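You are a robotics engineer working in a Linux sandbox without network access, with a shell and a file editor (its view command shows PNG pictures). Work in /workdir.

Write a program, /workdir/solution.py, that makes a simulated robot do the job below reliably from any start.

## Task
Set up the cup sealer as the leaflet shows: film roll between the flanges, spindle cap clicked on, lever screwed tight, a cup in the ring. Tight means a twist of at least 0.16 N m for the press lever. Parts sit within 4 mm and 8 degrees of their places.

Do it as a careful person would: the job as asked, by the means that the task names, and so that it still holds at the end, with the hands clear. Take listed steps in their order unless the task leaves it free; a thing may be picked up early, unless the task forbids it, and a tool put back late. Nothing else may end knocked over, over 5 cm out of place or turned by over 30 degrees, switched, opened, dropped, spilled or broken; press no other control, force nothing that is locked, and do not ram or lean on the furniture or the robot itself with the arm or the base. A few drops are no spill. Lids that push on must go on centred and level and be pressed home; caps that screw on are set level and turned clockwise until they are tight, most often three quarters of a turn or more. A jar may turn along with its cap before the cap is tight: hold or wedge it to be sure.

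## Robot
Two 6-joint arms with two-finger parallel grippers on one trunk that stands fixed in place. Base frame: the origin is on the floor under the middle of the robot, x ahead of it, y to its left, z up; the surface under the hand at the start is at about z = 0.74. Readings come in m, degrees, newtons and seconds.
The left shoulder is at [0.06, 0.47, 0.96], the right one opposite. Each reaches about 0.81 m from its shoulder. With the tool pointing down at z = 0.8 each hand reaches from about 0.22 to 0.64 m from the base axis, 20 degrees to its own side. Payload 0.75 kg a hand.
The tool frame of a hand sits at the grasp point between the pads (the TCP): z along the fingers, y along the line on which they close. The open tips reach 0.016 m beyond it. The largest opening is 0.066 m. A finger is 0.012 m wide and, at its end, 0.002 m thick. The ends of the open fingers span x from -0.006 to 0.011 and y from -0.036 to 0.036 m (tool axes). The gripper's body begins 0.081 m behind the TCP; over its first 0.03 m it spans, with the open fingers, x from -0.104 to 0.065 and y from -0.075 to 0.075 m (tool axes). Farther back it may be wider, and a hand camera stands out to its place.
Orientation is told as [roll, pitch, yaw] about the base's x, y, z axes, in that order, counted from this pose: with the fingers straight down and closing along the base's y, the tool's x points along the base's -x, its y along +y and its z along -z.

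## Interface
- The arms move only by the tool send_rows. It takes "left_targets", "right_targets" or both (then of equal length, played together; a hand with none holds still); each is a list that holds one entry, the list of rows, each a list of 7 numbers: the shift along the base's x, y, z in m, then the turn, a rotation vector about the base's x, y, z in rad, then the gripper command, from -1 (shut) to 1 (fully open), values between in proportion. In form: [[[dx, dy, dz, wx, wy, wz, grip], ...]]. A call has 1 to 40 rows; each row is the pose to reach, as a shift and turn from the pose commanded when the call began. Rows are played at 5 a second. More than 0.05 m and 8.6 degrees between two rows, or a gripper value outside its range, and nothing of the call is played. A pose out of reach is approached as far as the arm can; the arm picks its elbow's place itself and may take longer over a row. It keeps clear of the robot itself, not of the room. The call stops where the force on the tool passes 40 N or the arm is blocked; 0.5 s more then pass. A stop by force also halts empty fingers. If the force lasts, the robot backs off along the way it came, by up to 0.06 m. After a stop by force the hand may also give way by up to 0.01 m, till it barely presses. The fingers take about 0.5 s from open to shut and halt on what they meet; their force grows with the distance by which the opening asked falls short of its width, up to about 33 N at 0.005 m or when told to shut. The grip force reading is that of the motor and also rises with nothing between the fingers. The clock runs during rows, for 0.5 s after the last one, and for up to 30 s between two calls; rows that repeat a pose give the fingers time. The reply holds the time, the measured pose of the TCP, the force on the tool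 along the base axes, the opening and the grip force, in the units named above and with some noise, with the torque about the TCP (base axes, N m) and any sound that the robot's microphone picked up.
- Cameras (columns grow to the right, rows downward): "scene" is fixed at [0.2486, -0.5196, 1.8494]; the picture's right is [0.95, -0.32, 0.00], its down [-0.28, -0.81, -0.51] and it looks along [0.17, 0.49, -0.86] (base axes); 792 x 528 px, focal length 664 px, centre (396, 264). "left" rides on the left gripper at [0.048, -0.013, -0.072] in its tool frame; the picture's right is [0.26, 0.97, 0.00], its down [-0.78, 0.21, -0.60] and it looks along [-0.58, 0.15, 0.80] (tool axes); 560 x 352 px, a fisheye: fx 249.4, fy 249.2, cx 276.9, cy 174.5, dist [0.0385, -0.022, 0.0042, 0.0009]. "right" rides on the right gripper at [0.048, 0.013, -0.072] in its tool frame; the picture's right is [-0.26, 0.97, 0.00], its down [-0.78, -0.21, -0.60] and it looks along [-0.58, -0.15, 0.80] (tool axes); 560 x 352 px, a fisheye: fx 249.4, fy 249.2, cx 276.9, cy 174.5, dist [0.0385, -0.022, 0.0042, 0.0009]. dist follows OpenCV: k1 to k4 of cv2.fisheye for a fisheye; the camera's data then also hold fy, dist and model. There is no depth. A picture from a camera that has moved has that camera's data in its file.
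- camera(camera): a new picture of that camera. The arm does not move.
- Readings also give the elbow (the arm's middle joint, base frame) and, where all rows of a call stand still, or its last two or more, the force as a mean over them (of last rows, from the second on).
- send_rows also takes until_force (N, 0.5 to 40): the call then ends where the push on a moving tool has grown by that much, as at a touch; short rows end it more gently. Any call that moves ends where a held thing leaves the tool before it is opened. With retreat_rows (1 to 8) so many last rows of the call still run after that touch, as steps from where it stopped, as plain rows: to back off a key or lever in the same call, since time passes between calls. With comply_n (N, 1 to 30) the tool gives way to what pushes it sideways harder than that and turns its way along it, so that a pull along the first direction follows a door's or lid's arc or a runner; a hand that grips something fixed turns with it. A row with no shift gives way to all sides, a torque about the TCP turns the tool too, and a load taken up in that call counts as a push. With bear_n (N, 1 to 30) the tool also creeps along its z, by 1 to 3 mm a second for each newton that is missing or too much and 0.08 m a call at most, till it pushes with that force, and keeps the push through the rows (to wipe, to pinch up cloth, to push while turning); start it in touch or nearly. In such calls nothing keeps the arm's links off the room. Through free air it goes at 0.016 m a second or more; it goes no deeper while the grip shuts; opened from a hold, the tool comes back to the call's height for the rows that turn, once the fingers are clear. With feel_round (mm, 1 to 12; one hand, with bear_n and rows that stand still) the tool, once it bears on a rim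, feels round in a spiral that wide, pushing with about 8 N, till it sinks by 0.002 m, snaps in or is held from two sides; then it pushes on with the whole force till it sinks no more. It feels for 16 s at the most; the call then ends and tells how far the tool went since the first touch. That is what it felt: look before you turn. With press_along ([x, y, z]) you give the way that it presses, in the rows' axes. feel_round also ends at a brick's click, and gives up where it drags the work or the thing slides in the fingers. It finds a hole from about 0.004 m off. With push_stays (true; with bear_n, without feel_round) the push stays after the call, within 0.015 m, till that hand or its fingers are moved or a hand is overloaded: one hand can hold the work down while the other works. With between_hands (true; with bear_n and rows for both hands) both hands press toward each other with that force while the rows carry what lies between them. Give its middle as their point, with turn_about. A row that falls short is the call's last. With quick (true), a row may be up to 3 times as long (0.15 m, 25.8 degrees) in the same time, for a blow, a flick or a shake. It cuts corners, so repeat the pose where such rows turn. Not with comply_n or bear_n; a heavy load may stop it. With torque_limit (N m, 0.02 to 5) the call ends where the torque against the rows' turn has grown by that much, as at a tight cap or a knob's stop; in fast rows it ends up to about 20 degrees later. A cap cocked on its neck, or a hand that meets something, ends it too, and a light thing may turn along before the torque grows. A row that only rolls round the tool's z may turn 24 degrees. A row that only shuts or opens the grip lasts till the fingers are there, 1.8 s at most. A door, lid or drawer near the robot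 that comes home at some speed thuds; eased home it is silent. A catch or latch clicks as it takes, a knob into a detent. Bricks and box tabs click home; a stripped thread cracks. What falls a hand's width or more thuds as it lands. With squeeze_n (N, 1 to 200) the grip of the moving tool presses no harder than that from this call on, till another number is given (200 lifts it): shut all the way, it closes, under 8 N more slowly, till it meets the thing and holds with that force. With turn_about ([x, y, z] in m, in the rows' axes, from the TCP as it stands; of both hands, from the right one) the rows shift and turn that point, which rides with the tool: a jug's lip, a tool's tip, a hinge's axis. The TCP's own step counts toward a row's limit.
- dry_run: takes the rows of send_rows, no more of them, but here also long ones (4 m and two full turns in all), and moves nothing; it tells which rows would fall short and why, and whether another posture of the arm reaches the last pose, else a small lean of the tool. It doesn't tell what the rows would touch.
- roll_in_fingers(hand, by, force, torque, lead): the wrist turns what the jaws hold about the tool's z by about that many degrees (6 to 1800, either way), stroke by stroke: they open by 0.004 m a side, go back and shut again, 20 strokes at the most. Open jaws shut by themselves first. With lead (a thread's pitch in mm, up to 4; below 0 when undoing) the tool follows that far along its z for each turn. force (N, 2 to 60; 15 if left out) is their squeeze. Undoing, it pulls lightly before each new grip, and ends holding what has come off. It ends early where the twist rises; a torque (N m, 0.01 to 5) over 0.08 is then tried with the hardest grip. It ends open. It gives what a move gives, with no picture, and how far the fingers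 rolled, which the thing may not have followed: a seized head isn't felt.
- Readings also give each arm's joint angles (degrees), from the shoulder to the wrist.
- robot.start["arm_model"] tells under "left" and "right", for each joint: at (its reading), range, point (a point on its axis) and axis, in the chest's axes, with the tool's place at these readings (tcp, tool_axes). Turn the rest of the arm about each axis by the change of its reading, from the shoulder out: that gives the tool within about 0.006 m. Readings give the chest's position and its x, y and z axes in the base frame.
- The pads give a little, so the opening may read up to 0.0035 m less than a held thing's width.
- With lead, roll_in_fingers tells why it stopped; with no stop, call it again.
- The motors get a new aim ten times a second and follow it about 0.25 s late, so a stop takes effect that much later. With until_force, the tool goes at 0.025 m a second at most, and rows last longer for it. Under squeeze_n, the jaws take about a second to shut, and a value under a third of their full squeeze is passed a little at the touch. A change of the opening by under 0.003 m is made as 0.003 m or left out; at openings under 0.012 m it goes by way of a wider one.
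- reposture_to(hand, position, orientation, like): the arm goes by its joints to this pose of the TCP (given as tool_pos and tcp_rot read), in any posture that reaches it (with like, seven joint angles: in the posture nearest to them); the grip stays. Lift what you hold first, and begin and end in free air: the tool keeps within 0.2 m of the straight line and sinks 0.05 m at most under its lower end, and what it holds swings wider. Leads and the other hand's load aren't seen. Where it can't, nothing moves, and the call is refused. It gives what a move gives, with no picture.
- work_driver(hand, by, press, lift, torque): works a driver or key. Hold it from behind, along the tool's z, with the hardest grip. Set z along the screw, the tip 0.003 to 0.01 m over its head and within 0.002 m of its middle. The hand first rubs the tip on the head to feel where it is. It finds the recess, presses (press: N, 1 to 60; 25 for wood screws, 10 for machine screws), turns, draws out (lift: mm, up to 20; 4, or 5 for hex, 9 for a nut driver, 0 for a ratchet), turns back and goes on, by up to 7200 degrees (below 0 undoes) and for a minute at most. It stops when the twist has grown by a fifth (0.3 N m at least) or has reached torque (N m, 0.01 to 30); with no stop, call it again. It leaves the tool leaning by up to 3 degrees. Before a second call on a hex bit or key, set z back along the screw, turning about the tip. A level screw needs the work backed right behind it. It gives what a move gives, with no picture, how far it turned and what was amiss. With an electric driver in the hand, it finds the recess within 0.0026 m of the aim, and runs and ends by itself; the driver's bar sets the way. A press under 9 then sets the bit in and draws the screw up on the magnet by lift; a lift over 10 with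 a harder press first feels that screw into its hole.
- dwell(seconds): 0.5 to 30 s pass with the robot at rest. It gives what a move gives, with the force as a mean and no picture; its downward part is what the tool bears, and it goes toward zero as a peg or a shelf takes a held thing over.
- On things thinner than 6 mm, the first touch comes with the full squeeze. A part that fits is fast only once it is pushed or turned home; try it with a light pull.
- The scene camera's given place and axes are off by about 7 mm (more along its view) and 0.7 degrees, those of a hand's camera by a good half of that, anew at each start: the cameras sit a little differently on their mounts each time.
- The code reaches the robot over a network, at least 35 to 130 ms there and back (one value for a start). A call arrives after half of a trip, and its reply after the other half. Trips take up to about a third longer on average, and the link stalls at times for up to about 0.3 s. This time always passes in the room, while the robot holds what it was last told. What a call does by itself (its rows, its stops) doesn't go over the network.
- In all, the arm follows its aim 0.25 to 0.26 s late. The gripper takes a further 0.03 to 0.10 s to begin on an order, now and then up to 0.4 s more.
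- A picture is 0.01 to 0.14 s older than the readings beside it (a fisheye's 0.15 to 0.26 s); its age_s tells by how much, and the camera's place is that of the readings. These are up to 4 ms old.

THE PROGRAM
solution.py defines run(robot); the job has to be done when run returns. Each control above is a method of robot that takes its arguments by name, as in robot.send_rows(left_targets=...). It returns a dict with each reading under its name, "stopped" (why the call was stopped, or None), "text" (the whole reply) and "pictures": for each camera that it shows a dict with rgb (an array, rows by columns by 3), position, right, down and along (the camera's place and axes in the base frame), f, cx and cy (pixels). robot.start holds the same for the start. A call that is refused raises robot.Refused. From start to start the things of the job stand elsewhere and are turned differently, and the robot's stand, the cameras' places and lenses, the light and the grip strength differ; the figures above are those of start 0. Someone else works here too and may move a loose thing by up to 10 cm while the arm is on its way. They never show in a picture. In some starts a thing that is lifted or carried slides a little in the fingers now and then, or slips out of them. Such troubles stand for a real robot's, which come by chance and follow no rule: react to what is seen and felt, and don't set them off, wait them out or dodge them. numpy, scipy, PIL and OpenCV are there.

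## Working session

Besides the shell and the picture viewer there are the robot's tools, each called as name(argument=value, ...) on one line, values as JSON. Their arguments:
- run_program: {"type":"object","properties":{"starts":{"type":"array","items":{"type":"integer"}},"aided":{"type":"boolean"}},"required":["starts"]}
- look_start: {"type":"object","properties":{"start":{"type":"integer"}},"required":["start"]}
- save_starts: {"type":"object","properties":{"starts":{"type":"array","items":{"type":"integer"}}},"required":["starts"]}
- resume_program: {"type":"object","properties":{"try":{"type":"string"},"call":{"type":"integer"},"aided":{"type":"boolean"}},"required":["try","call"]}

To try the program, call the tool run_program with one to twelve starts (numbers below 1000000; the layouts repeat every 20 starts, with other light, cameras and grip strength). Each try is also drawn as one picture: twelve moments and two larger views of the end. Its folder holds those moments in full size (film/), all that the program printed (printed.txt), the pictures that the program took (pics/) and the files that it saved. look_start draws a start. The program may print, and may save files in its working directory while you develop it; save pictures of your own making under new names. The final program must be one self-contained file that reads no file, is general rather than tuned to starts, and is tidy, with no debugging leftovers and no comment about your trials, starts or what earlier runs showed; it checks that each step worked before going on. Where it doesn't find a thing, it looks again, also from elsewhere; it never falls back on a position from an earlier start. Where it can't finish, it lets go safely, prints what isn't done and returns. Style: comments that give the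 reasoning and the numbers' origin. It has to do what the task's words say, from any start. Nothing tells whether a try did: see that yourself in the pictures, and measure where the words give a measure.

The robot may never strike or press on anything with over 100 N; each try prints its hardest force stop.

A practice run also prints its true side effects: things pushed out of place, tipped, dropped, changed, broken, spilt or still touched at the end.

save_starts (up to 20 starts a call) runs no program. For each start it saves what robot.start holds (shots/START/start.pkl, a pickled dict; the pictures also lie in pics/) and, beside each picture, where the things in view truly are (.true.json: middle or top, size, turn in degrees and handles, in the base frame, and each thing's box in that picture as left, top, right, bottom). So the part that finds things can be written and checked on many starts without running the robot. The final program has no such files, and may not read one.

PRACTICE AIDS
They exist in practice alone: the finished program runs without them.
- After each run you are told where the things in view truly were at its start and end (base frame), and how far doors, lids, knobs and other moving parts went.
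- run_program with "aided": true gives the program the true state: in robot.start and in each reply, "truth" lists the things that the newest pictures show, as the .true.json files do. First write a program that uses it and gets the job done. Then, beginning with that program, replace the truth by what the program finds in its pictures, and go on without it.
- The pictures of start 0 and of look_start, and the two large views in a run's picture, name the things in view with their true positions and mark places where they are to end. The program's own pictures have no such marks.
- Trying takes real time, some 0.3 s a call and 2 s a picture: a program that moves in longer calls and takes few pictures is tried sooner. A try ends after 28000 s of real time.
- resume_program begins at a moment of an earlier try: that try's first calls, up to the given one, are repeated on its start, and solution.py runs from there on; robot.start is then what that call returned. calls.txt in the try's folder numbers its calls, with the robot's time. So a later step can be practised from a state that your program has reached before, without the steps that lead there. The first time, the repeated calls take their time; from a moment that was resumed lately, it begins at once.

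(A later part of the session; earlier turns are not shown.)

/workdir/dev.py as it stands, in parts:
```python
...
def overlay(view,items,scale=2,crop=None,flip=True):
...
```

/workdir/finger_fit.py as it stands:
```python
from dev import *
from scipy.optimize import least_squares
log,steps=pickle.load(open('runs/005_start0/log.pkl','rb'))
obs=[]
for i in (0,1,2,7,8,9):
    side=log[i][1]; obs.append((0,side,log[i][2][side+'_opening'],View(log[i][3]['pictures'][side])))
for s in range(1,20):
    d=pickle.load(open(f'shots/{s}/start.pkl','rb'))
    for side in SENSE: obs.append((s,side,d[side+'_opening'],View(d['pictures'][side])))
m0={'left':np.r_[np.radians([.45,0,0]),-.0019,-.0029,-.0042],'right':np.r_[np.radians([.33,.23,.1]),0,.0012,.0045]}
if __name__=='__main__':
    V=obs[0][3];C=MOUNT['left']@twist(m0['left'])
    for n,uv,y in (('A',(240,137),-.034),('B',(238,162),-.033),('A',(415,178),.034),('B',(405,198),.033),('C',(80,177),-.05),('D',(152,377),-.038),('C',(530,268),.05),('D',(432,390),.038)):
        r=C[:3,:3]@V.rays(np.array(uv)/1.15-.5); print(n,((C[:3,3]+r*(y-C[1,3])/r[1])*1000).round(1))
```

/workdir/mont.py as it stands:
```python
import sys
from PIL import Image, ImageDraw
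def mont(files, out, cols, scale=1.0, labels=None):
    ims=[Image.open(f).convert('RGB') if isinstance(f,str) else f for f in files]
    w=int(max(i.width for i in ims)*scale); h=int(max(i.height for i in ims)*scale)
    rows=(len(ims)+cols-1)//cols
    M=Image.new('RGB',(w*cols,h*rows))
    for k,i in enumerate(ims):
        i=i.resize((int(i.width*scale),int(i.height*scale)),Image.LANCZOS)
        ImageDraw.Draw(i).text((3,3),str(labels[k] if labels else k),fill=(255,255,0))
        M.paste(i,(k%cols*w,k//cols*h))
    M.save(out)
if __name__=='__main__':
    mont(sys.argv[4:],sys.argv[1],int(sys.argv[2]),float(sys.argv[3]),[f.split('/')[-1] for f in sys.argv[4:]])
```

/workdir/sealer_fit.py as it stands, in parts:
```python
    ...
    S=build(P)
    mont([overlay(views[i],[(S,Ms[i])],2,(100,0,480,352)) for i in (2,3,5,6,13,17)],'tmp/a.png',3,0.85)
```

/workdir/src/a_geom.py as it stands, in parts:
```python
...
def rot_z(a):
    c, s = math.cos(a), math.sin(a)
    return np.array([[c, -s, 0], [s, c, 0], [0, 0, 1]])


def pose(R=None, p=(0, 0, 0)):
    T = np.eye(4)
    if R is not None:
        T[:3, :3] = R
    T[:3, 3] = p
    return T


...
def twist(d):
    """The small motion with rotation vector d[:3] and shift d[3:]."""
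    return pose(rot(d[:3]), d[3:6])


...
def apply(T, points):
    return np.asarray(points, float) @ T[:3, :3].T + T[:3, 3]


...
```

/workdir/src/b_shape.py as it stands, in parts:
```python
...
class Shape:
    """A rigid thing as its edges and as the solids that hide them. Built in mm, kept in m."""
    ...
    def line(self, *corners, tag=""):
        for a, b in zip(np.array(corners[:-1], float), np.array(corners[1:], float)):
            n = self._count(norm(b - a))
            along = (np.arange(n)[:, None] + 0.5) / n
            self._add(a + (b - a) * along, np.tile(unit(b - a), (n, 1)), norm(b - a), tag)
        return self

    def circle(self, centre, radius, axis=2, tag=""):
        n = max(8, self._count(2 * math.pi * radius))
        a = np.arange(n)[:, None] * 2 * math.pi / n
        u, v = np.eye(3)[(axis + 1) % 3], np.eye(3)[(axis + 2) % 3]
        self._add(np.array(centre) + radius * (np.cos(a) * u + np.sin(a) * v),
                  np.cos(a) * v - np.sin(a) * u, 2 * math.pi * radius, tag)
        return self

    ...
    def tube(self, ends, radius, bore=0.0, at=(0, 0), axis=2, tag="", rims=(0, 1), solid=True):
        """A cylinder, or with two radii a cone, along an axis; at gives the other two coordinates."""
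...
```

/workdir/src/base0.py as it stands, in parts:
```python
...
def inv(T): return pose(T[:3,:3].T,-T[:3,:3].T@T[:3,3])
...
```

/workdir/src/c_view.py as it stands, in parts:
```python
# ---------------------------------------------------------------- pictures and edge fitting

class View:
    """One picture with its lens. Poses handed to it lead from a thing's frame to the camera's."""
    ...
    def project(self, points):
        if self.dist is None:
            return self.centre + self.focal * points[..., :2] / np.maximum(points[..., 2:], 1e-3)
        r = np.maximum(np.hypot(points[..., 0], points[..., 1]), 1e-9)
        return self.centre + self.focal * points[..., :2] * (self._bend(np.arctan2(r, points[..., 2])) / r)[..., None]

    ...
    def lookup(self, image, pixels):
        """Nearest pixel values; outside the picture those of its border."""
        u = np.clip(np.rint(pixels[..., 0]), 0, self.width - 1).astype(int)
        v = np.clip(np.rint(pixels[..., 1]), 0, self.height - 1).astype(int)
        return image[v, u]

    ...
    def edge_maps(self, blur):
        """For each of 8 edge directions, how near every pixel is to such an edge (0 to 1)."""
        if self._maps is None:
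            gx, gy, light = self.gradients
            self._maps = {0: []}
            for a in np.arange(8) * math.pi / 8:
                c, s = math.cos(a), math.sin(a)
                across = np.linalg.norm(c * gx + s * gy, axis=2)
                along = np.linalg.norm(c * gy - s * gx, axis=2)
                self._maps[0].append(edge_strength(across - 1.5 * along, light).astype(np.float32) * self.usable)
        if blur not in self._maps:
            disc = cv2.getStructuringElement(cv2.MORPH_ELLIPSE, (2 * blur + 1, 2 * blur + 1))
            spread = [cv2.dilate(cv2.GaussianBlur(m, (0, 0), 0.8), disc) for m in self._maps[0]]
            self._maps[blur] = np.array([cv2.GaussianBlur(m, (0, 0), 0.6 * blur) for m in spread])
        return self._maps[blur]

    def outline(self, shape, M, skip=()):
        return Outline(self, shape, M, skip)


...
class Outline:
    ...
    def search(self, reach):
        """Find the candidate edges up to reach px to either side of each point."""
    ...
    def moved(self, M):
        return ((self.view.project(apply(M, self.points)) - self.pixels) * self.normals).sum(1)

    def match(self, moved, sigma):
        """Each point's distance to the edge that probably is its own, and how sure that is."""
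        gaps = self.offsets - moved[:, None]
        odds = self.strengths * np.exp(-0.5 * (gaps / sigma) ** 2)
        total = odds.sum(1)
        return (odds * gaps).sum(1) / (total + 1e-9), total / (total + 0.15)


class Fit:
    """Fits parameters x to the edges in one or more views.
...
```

```bash
cd /workdir; cat > t.py <<'E'
from finger_fit import *
G=np.array([[6,1.5,19],[-4,0,18],[21,17,-37],[-21,5,-53]],float)  # A B C D
def shape(G,op):
    S=Shape(2.0); S._count=lambda L:24 if L>25 else 6
    for s in(-1,1):
        Q=G.copy();Q[:,1]=s*(Q[:,1]+op*500); A,B,C,D=Q
        S.line(A,A+(C-A)*.85,tag='o').line(A,B,tag='t').line(B,B+(D-B)*.9,tag='i')
    return S
keys=sorted({(s,side) for s,side,_,_ in obs}); X={k:np.zeros(6) for k in keys}
sd=np.r_[[.004]*3,[.0025]*3]
def coarse(V,side,S):
    M=inv(MOUNT[side]);o=V.outline(S,M);maps=V.edge_maps(2)
    b=np.rint(np.arctan2(o.normals[:,1],o.normals[:,0])/(np.pi/8)).astype(int)%8
    g=np.arange(-7,7.1,1)*MM;D=np.stack(np.meshgrid(g,g,g),-1).reshape(-1,3)
    uv=V.project(apply(M,o.points)[None]-D[:,None]); dark=(V.rgb.max(2)<70).astype(np.float32)
    u=np.clip(np.rint(uv[...,0]),0,559).astype(int);v=np.clip(np.rint(uv[...,1]),0,351).astype(int)
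    side_=np.abs(V.lookup(dark,uv+3*o.normals)-V.lookup(dark,uv-3*o.normals))
    sc=(maps[b[None],v,u]+side_).mean(1); return D[sc.argmax()]
for s,side,op,V in obs:
    if op>.06: X[(s,side)][3:]=coarse(V,side,shape(G,op))
for reach in (6,5,4,3,2,2,2):
    N=12+6*len(keys);H=np.zeros((N,N));g=np.zeros(N);H[:12,:12]=np.eye(12)/3.**2
    sh=[]
    for k,key in enumerate(keys):
        i=12+6*k;H[i:i+6,i:i+6]+=np.diag(1/sd**2);g[i:i+6]-=X[key]/sd**2
    for s,side,op,V in obs:
        k=keys.index((s,side));M=inv(MOUNT[side]@twist(X[(s,side)]));S=shape(G,op);o=V.outline(S,M);o.search(reach+1)
        J=np.zeros((len(o.points),18))
        for j in range(12):
            G2=G.copy();G2.flat[j]+=1e-3;J[:,j]=((V.project(apply(M,shape(G2,op).points[o.index]))-o.pixels)*o.normals).sum(1)/1e-3
        for j in range(6): J[:,12+j]=o.moved(inv(MOUNT[side]@twist(X[(s,side)]+1e-6*np.eye(6)[j])))/1e-6
        gap,sure=o.match(np.zeros(len(J)),max(.8,reach*.5));w=o.weights*sure/1.5**2;ix=np.r_[0:12,12+6*k+np.arange(6)]
        H[np.ix_(ix,ix)]+=J.T@(J*w[:,None]);g[ix]+=J.T@(w*gap); sh.append((round(float(sure.mean()),2),round(float(np.sqrt((gap**2*sure).sum()/sure.sum())),2)))
    d=np.linalg.solve(H,g);G+=d[:12].reshape(4,3)
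    for k,key in enumerate(keys): X[key]+=d[12+6*k:][:6]
print(G.round(2));print(sh)
for side in SENSE:
    A=np.array([X[(s,side)] for s in range(20)])*[57.3,57.3,57.3,1e3,1e3,1e3];print(side,A[0],A.mean(0),A.std(0))
mont([overlay(V,[(shape(G,op),inv(MOUNT[side]@twist(X[(s,side)])))],2,(100,70,500,352),flip=False) for s,side,op,V in [obs[i] for i in (0,2,3,9)]],'tmp/a.png',2,1)
pickle.dump((G,X),open('tmp/finger.pkl','wb'))
E
python3 t.py
```

```text
[[  8.53   0.3   16.  ]
 [ -1.27  -0.17  14.68]
 [ 18.37  23.48 -34.68]
 [-24.82   6.26 -51.77]]
[(0.86, 0.13), (0.86, 0.19), (0.86, 0.2), (0.86, 0.13), (0.86, 0.16), (0.86, 0.21), (0.81, 0.26), (0.81, 0.39), (0.84, 0.17), (0.84, 0.28), (0.83, 0.26), (0.81, 0.26), (0.83, 0.27), (0.82, 0.27), (0.84, 0.25), (0.8, 0.28), (0.85, 0.24), (0.85, 0.28), (0.83, 0.25), (0.84, 0.15), (0.84, 0.24), (0.82, 0.23), (0.86, 0.21), (0.83, 0.23), (0.85, 0.28), (0.85, 0.21), (0.84, 0.27), (0.81, 0.28), (0.84, 0.19), (0.84, 0.15), (0.83, 0.25), (0.84, 0.15), (0.85, 0.22), (0.83, 0.21), (0.84, 0.24), (0.83, 0.29), (0.86, 0.18), (0.82, 0.25), (0.82, 0.2), (0.83, 0.23), (0.84, 0.24), (0.82, 0.28), (0.86, 0.23), (0.82, 0.3)]
left [ 0.2344 -0.0225  0.0582 -2.8626 -2.4503 -6.3185] [ 0.0234  0.0654 -0.106   1.0029  0.1228 -0.0632] [0.0892 0.0528 0.185  2.0166 2.9081 3.7894]
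right [0.2224 0.0082 0.1605 0.4516 0.902  3.102 ] [-0.0162 -0.0122  0.0446 -0.3416  0.1655  0.2702] [0.0962 0.0457 0.1938 1.2731 2.0182 4.8672]
```

View /workdir/tmp/a.png

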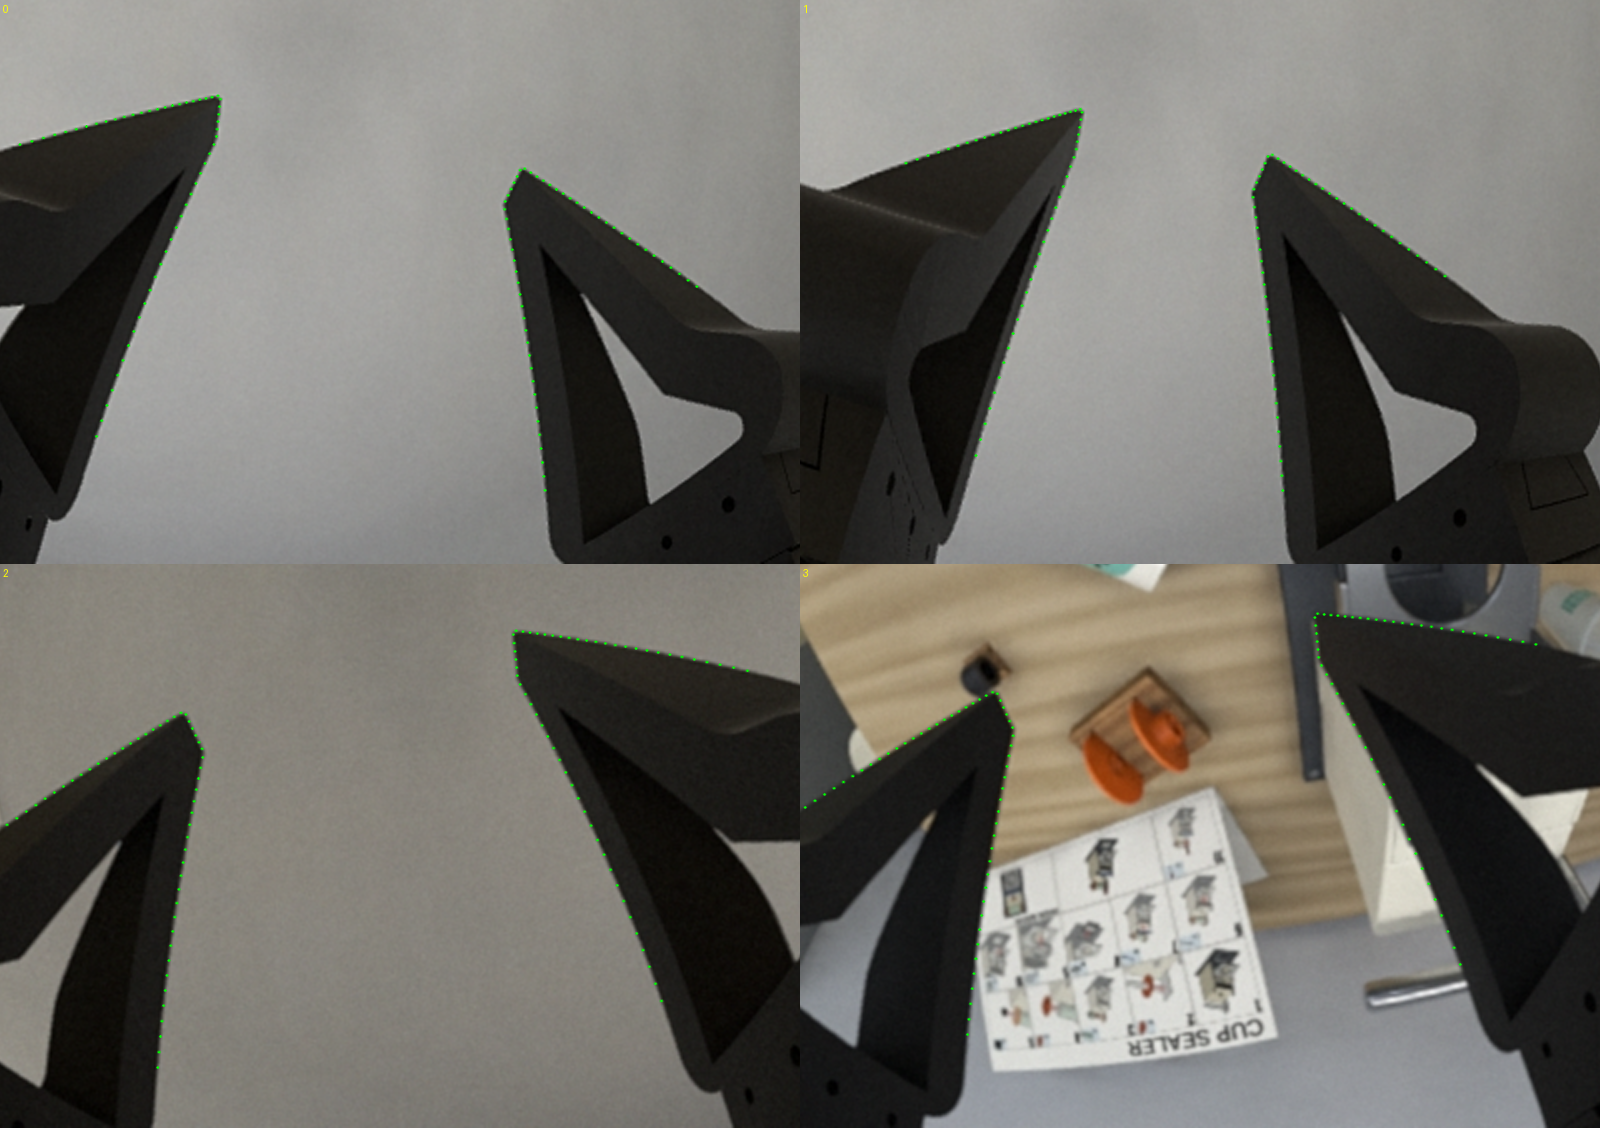

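```bash
cd /workdir; cat > src/e_models.py <<'E'
# ---------------------------------------------------------------- the things, measured in pictures (mm)

TABLE = 0.74

# The sealer's frame: origin on the table under the middle of its base, x to its back, y to its left.
SPINDLE_X, SPINDLE_Z, SPINDLE_TIP, SPINDLE_ROOT, SPINDLE_R = 129.8, 312.6, -107.4, 79.2, 11.7
HOLE_X, TRAY_TOP = -112.9, 135.0
BOSS_X, BOSS_TOP = 43.5, 265.1
LOW_FORK, TOP_FORK = (-40.0, 157.4), (-4.4, 265.0)  # x and z of the floor of the slot
RAIL_FRONT, RAIL_BACK = -159.6, -62.4


def sealer_shape():
    s = Shape(4.0).box((-174, 174), (-109.5, 109.5), (0, 12.5), "base")
    front, back, inner, outer, top, face, brow = -29.6, 162.8, 79.2, 84.3, 241.7, -14.3, 189.0
    s.box((face, back), (-outer, outer), (brow, top), edges=False)
    s.box((66, back), (-outer, outer), (12.5, top), edges=False)
    s.line((face, -inner, brow), (face, inner, brow), (face, inner, top), (face, -inner, top), (face, -inner, brow),
           tag="body").line((back, -outer, top), (back, outer, top), tag="body")
    for side in (-1, 1):
        ys = (side * inner, side * outer)
        s.circle((-160, side * 97.4, 13.5), 3.8, tag="base").circle((160, side * 97.4, 13.5), 3.8, tag="base")
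        s.box((front, back), ys, (12.5, top), edges=False)
        s.line(*[(x, ys[1], z) for x, z in ((front, 12.5), (back, 12.5), (back, top), (front, top), (front, 12.5))],
               tag="body")
        s.line(*[(x, ys[0], z) for x, z in ((66, 12.5), (front, 12.5), (front, top), (face, top))], tag="body")
        s.box((-104.2, front), ys, (119.9, TRAY_TOP), "guide")
        for (x, floor), foot in ((LOW_FORK, TRAY_TOP), (TOP_FORK, top)):
            s.box((x - 10.2, x + 10.2), ys, (foot, floor), "fork")
            for prong in (-1, 1):
                s.box((x + prong * 4.8, x + prong * 10.2), ys, (floor, floor + 15.2), "fork")
        s.box((RAIL_FRONT, RAIL_BACK), (side * 52.2, side * 55.2), (12.5, 17.8), "rail")
    s.box((RAIL_BACK, RAIL_BACK + 3), (-55.2, 55.2), (12.5, 17.8), "rail")
    s.box((101.2, 159.1), (inner, outer), (top, 341.3), "plate")
    s.tube((SPINDLE_TIP, SPINDLE_ROOT), SPINDLE_R, at=(SPINDLE_X, SPINDLE_Z), axis=1, tag="spindle")
    s.tube((top, BOSS_TOP), 13.5, at=(BOSS_X, 0), tag="boss").circle((BOSS_X, 0, BOSS_TOP), 5.3, tag="socket")
    s.box((-178.4, -24.6), (-78.8, 78.8), (128, TRAY_TOP), "tray", bore=(HOLE_X, 0, 51))
    return s.circle((HOLE_X, 0, TRAY_TOP), 51, tag="hole").circle((HOLE_X, 0, 128), 51, tag="hole")


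SEALER = sealer_shape()


def finger_shape(opening):
    """The three straight edges by which each open finger stands out in its own hand's picture."""
    s = Shape(2.0)
    for side in (-1, 1):
        s.line(*[(x, side * (y + opening * 500), z) for x, y, z in
                 ((16.9, 20.0, -27.1), (8.5, 0.3, 16.0), (-1.3, -0.2, 14.7), (-22.5, 5.6, -45.1))])
    return s


# Two convex bodies that enclose a finger (x, distance from the pad, z): its point and its root.
FINGER_BODIES = (
    ((8.5, 0, 16), (-1.5, -0.3, 15), (8.5, 1.5, 16), (-1.5, 1.5, 15), (22, 3, -36), (19, 24, -35), (-25, 6, -52),
     (-25, 24, -52)),
    tuple((x, y, z) for x, z in ((19, -33), (28, -38), (30.5, -45), (28, -52), (25, -80), (-25, -80), (-25, -52))
          for y in (4.5, 24.5)))


def finger_mask(view, mount, opening):
    mask = np.zeros(view.usable.shape, np.uint8)
    share = np.linspace(0, 1, 7)[:, None, None, None]
    for side in (-1, 1):
        for body in FINGER_BODIES:
            corners = (np.array(body) + (0, opening * 500, 0)) * (1, side, 1) * MM
            points = apply(inv(mount), (corners[:, None] * share + corners[None] * (1 - share)).reshape(-1, 3))
            pixels = view.project(points[points[:, 2] > 0])
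            cv2.fillConvexPoly(mask, cv2.convexHull(np.rint(pixels).astype(np.int32)), 1)
    return cv2.dilate(mask, np.ones((7, 7), np.uint8)) > 0


E
cat >> src/c_view.py <<'E'
def edge_scores(view, shape, M, moves, blur, count=160, skip=()):
    """How well the picture's edges bear out the shape at pose M after each of the moves (poses in the camera's frame).

    The visible edges are worked out once, so the moves must leave the aspect much the same."""
    o = view.outline(shape, M, skip)
    if o.weights.sum() < 3:
        return np.zeros(len(moves))
    total = np.cumsum(o.weights)
    k = np.searchsorted(total, (np.arange(count) + 0.5) * total[-1] / count)
    bins = np.rint(np.arctan2(o.normals[k, 1], o.normals[k, 0]) * 8 / math.pi).astype(int) % 8
    points, maps, out = apply(M, o.points[k]).astype(np.float32), view.edge_maps(blur), []
    for chunk in np.array_split(np.asarray(moves, np.float32), len(moves) // 1000 + 1):
        pixels = view.project(points @ chunk[:, :3, :3].transpose(0, 2, 1) + chunk[:, None, :3, 3])
        u = np.clip(np.rint(pixels[..., 0]), 0, view.width - 1).astype(int)
        v = np.clip(np.rint(pixels[..., 1]), 0, view.height - 1).astype(int)
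        out.append(maps[bins, v, u].mean(1))
    return np.concatenate(out)


def grid(*axes):
    return np.stack(np.meshgrid(*axes, indexing="ij"), axis=-1).reshape(-1, len(axes))


def shifts(vectors):
    moves = np.tile(np.eye(4), (len(vectors), 1, 1))
    moves[:, :3, 3] = vectors
    return moves


def turns(vectors):
    moves = np.tile(np.eye(4), (len(vectors), 1, 1))
    moves[:, :3, :3] = Rotation.from_rotvec(vectors).as_matrix()
    return moves


E
python3 - <<'E'
s=open('/workdir/src/c_view.py').read()
s=s.replace("""            self._maps[blur] = np.array([cv2.GaussianBlur(m, (0, 0), 0.6 * blur) for m in spread])
""","""            # Less what is usual round about, or print and clutter would bear out any shape.
            self._maps[blur] = np.array([cv2.GaussianBlur(m, (0, 0), 0.6 * blur) - 0.8 * cv2.blur(m, (41, 41))
                                         for m in spread]) * self.usable
""")
open('/workdir/src/c_view.py','w').write(s)
E
cat > t.py <<'E'
from dev import *
def on_table(x,y,yaw,z=0): return pose(rot_z(yaw),(x,y,TABLE+z))
ims=[];out={}
for s in range(20):
    d=pickle.load(open(f'shots/{s}/start.pkl','rb')); V=View(d['pictures']['scene']); t0=time.time()
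    W=inv(V.pose); cands=[]
    G=grid(np.arange(-.1,.101,.006),np.arange(-.15,.151,.006),[0])
    for yaw in np.arange(-24,25,3)*DEG:
        sc=edge_scores(V,SEALER,W@on_table(.45,.08,yaw),shifts(G@W[:3,:3].T),2)
        k=sc.argmax(); cands.append((sc[k],.45+G[k,0],.08+G[k,1],yaw))
    cands.sort(reverse=True); _,x,y,yaw=cands[0]
    sd=np.array([.01,.01,.05,.007,.007,.007,.005,.005,.01])
    place=lambda p: inv(V.pose@twist(p[3:]*sd[3:]))@on_table(*(p[:3]*sd[:3]+(x,y,yaw)))
    f=Fit([(V,SEALER,place)],np.zeros(9),(5,3,2,2))
    r=f.x[:3]*sd[:3]+(x,y,yaw)
    # platform and table edge
    print(s,np.round([c[0] for c in cands[:6]],2),r[:2],round(r[2]/DEG,1),round(f.share,2),round(time.time()-t0,1))
    out[s]=(r,V.pose@twist(f.x[3:]*sd[3:]))
    ims.append(overlay(V,[(SEALER,place(f.x))],2,'auto').resize((380,380)))
pickle.dump(out,open('tmp/scene.pkl','wb'))
mont(ims,'tmp/a.png',5)
E
python3 t.py
```

```text
0 [0.34 0.28 0.26 0.2  0.17 0.16] [0.4322 0.1061] -0.1 0.61 0.6
1 [0.33 0.32 0.32 0.3  0.27 0.27] [0.4616 0.0948] 1.0 0.62 0.6
2 [0.41 0.38 0.34 0.28 0.26 0.25] [0.486  0.0012] 0.0 0.75 0.6
3 [0.36 0.35 0.34 0.28 0.28 0.23] [0.4731 0.0835] -0.5 0.67 0.6
4 [0.3  0.25 0.23 0.22 0.2  0.17] [0.4722 0.0507] 0.4 0.52 0.8
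5 [0.33 0.3  0.26 0.2  0.18 0.16] [0.4997 0.0394] -0.7 0.6 0.8
6 [0.31 0.27 0.27 0.2  0.2  0.15] [0.4882 0.0943] 0.3 0.54 0.8
7 [0.38 0.36 0.33 0.31 0.25 0.25] [0.4817 0.047 ] 0.6 0.76 0.7
8 [0.41 0.39 0.36 0.34 0.27 0.25] [0.4799 0.0046] -0.2 0.74 0.7
9 [0.46 0.4  0.4  0.3  0.29 0.23] [0.4685 0.1081] -0.1 0.73 0.8
10 [0.35 0.34 0.29 0.26 0.21 0.2 ] [0.4755 0.1045] 0.9 0.62 0.7
11 [0.4  0.37 0.37 0.3  0.29 0.23] [0.481  0.1046] 0.0 0.74 0.6
12 [0.24 0.21 0.2  0.18 0.17 0.16] [0.4961 0.0982] -0.2 0.47 0.6
13 [0.27 0.25 0.24 0.21 0.21 0.2 ] [0.4978 0.0918] 0.1 0.54 0.7
14 [0.46 0.39 0.38 0.3  0.28 0.23] [0.4779 0.111 ] 0.1 0.77 0.7
15 [0.36 0.34 0.34 0.31 0.28 0.25] [0.4909 0.093 ] -0.2 0.59 0.7
16 [0.31 0.28 0.25 0.21 0.17 0.15] [0.4735 0.1087] 0.5 0.55 0.7
17 [0.29 0.27 0.26 0.2  0.18 0.15] [0.4844 0.0916] -0.3 0.56 0.7
18 [0.43 0.41 0.35 0.32 0.26 0.24] [0.4854 0.0457] -0.7 0.73 0.8
19 [0.36 0.31 0.3  0.22 0.22 0.17] [0.4845 0.1165] 0.4 0.6 0.7
```

View /workdir/tmp/a.png

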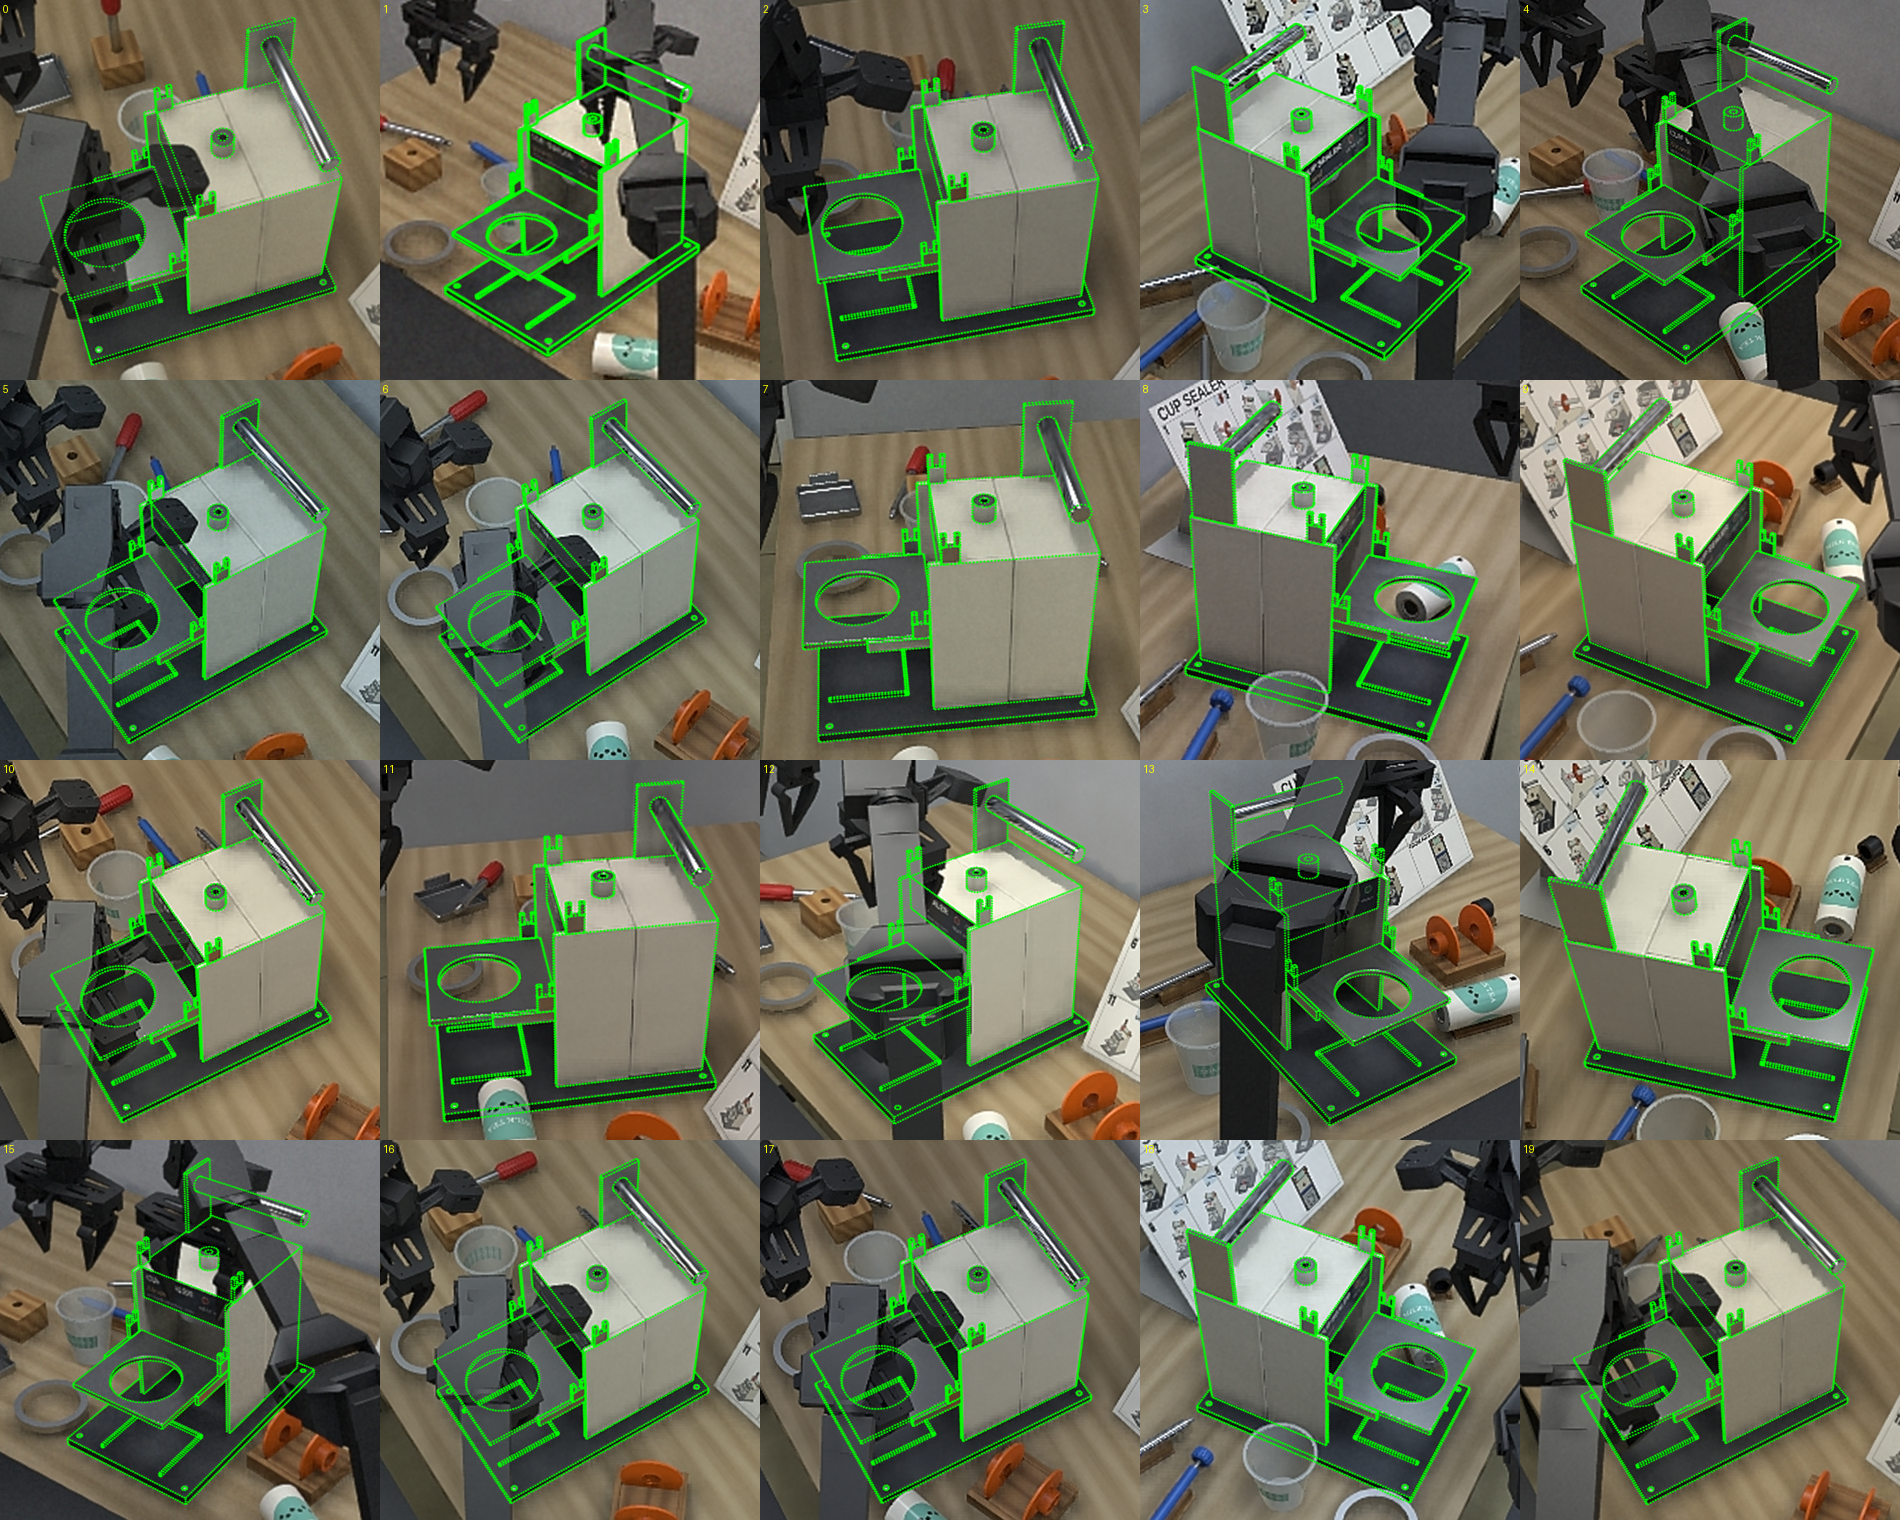

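```bash
cd /workdir && ls -la . src tmp runs && wc -l src/*.py
```

```text
.:
total 80
drwxr-xr-x  8 agent agent 4096 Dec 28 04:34 .
drwxr-xr-x 22 root  root  4096 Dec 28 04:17 ..
-rw-r--r--  1 agent agent 4728 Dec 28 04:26 ba0.py
-rw-r--r--  1 agent agent 1214 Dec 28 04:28 dev.py
-rw-r--r--  1 agent agent  899 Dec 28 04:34 finger_fit.py
-rw-r--r--  1 agent agent  744 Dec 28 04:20 kin.py
-rw-r--r--  1 agent agent 2504 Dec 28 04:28 modelfit.py
-rw-r--r--  1 agent agent  720 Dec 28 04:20 mont.py
drwxr-xr-x  2 agent agent 4096 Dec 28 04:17 pics
drwxr-xr-x  6 agent agent 4096 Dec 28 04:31 runs
-rw-r--r--  1 agent agent 2550 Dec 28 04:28 sealer_fit.py
drwxr-xr-x 22 agent agent 4096 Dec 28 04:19 shots
-rw-r--r--  1 agent agent 5620 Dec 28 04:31 solution.py
drwxr-xr-x  2 agent agent 4096 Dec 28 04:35 src
drwxr-xr-x  3 agent agent 4096 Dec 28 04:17 start0
-rw-r--r--  1 agent agent 1118 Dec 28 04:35 t.py
drwxr-xr-x  2 agent agent 4096 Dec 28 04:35 tmp

runs:
total 24
drwxr-xr-x 6 agent agent 4096 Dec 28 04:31 .
drwxr-xr-x 8 agent agent 4096 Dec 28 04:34 ..
drwxr-xr-x 3 agent agent 4096 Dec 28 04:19 002_start1
drwxr-xr-x 4 agent agent 4096 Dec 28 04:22 003_start0
drwxr-xr-x 4 agent agent 4096 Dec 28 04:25 004_start0
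drwxr-xr-x 4 agent agent 4096 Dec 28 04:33 005_start0

src:
total 64
drwxr-xr-x 2 agent agent  4096 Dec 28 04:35 .
drwxr-xr-x 8 agent agent  4096 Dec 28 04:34 ..
-rw-r--r-- 1 agent agent  2282 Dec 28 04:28 a_geom.py
-rw-r--r-- 1 agent agent  5882 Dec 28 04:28 b_shape.py
-rw-r--r-- 1 agent agent  4011 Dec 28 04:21 base0.py
-rw-r--r-- 1 agent agent 11802 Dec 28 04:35 c_view.py
-rw-r--r-- 1 agent agent  2217 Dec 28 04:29 d_arm.py
-rw-r--r-- 1 agent agent  3866 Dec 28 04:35 e_models.py
-rw-r--r-- 1 agent agent  1212 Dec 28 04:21 exp1.py
-rw-r--r-- 1 agent agent  4656 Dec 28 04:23 exp2.py
-rw-r--r-- 1 agent agent  1609 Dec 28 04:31 exp3.py
-rw-r--r-- 1 agent agent   123 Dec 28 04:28 head.py

tmp:
total 18156
drwxr-xr-x 2 agent agent    4096 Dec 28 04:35 .
drwxr-xr-x 8 agent agent    4096 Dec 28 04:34 ..
-rw-r--r-- 1 agent agent 4213168 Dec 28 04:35 a.png
-rw-r--r-- 1 agent agent 2057644 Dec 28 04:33 b.png
-rw-r--r-- 1 agent agent    3200 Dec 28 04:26 ba0.pkl
-rw-r--r-- 1 agent agent 4286357 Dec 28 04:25 c.png
-rw-r--r-- 1 agent agent    3634 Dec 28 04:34 finger.pkl
-rw-r--r-- 1 agent agent  197248 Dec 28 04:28 fmask_left.npy
-rw-r--r-- 1 agent agent  197248 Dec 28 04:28 fmask_right.npy
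-rw-r--r-- 1 agent agent 3906083 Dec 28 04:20 m1.png
-rw-r--r-- 1 agent agent 3677401 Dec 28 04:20 m2.png
-rw-r--r-- 1 agent agent    4482 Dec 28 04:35 scene.pkl
-rw-r--r-- 1 agent agent    4417 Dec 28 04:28 sf.pkl
-rw-r--r-- 1 agent agent    4417 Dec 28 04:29 sf2.pkl
  103 src/a_geom.py
  121 src/b_shape.py
   86 src/base0.py
  231 src/c_view.py
   46 src/d_arm.py
   72 src/e_models.py
   23 src/exp1.py
   62 src/exp2.py
   33 src/exp3.py
    7 src/head.py
  784 total
```

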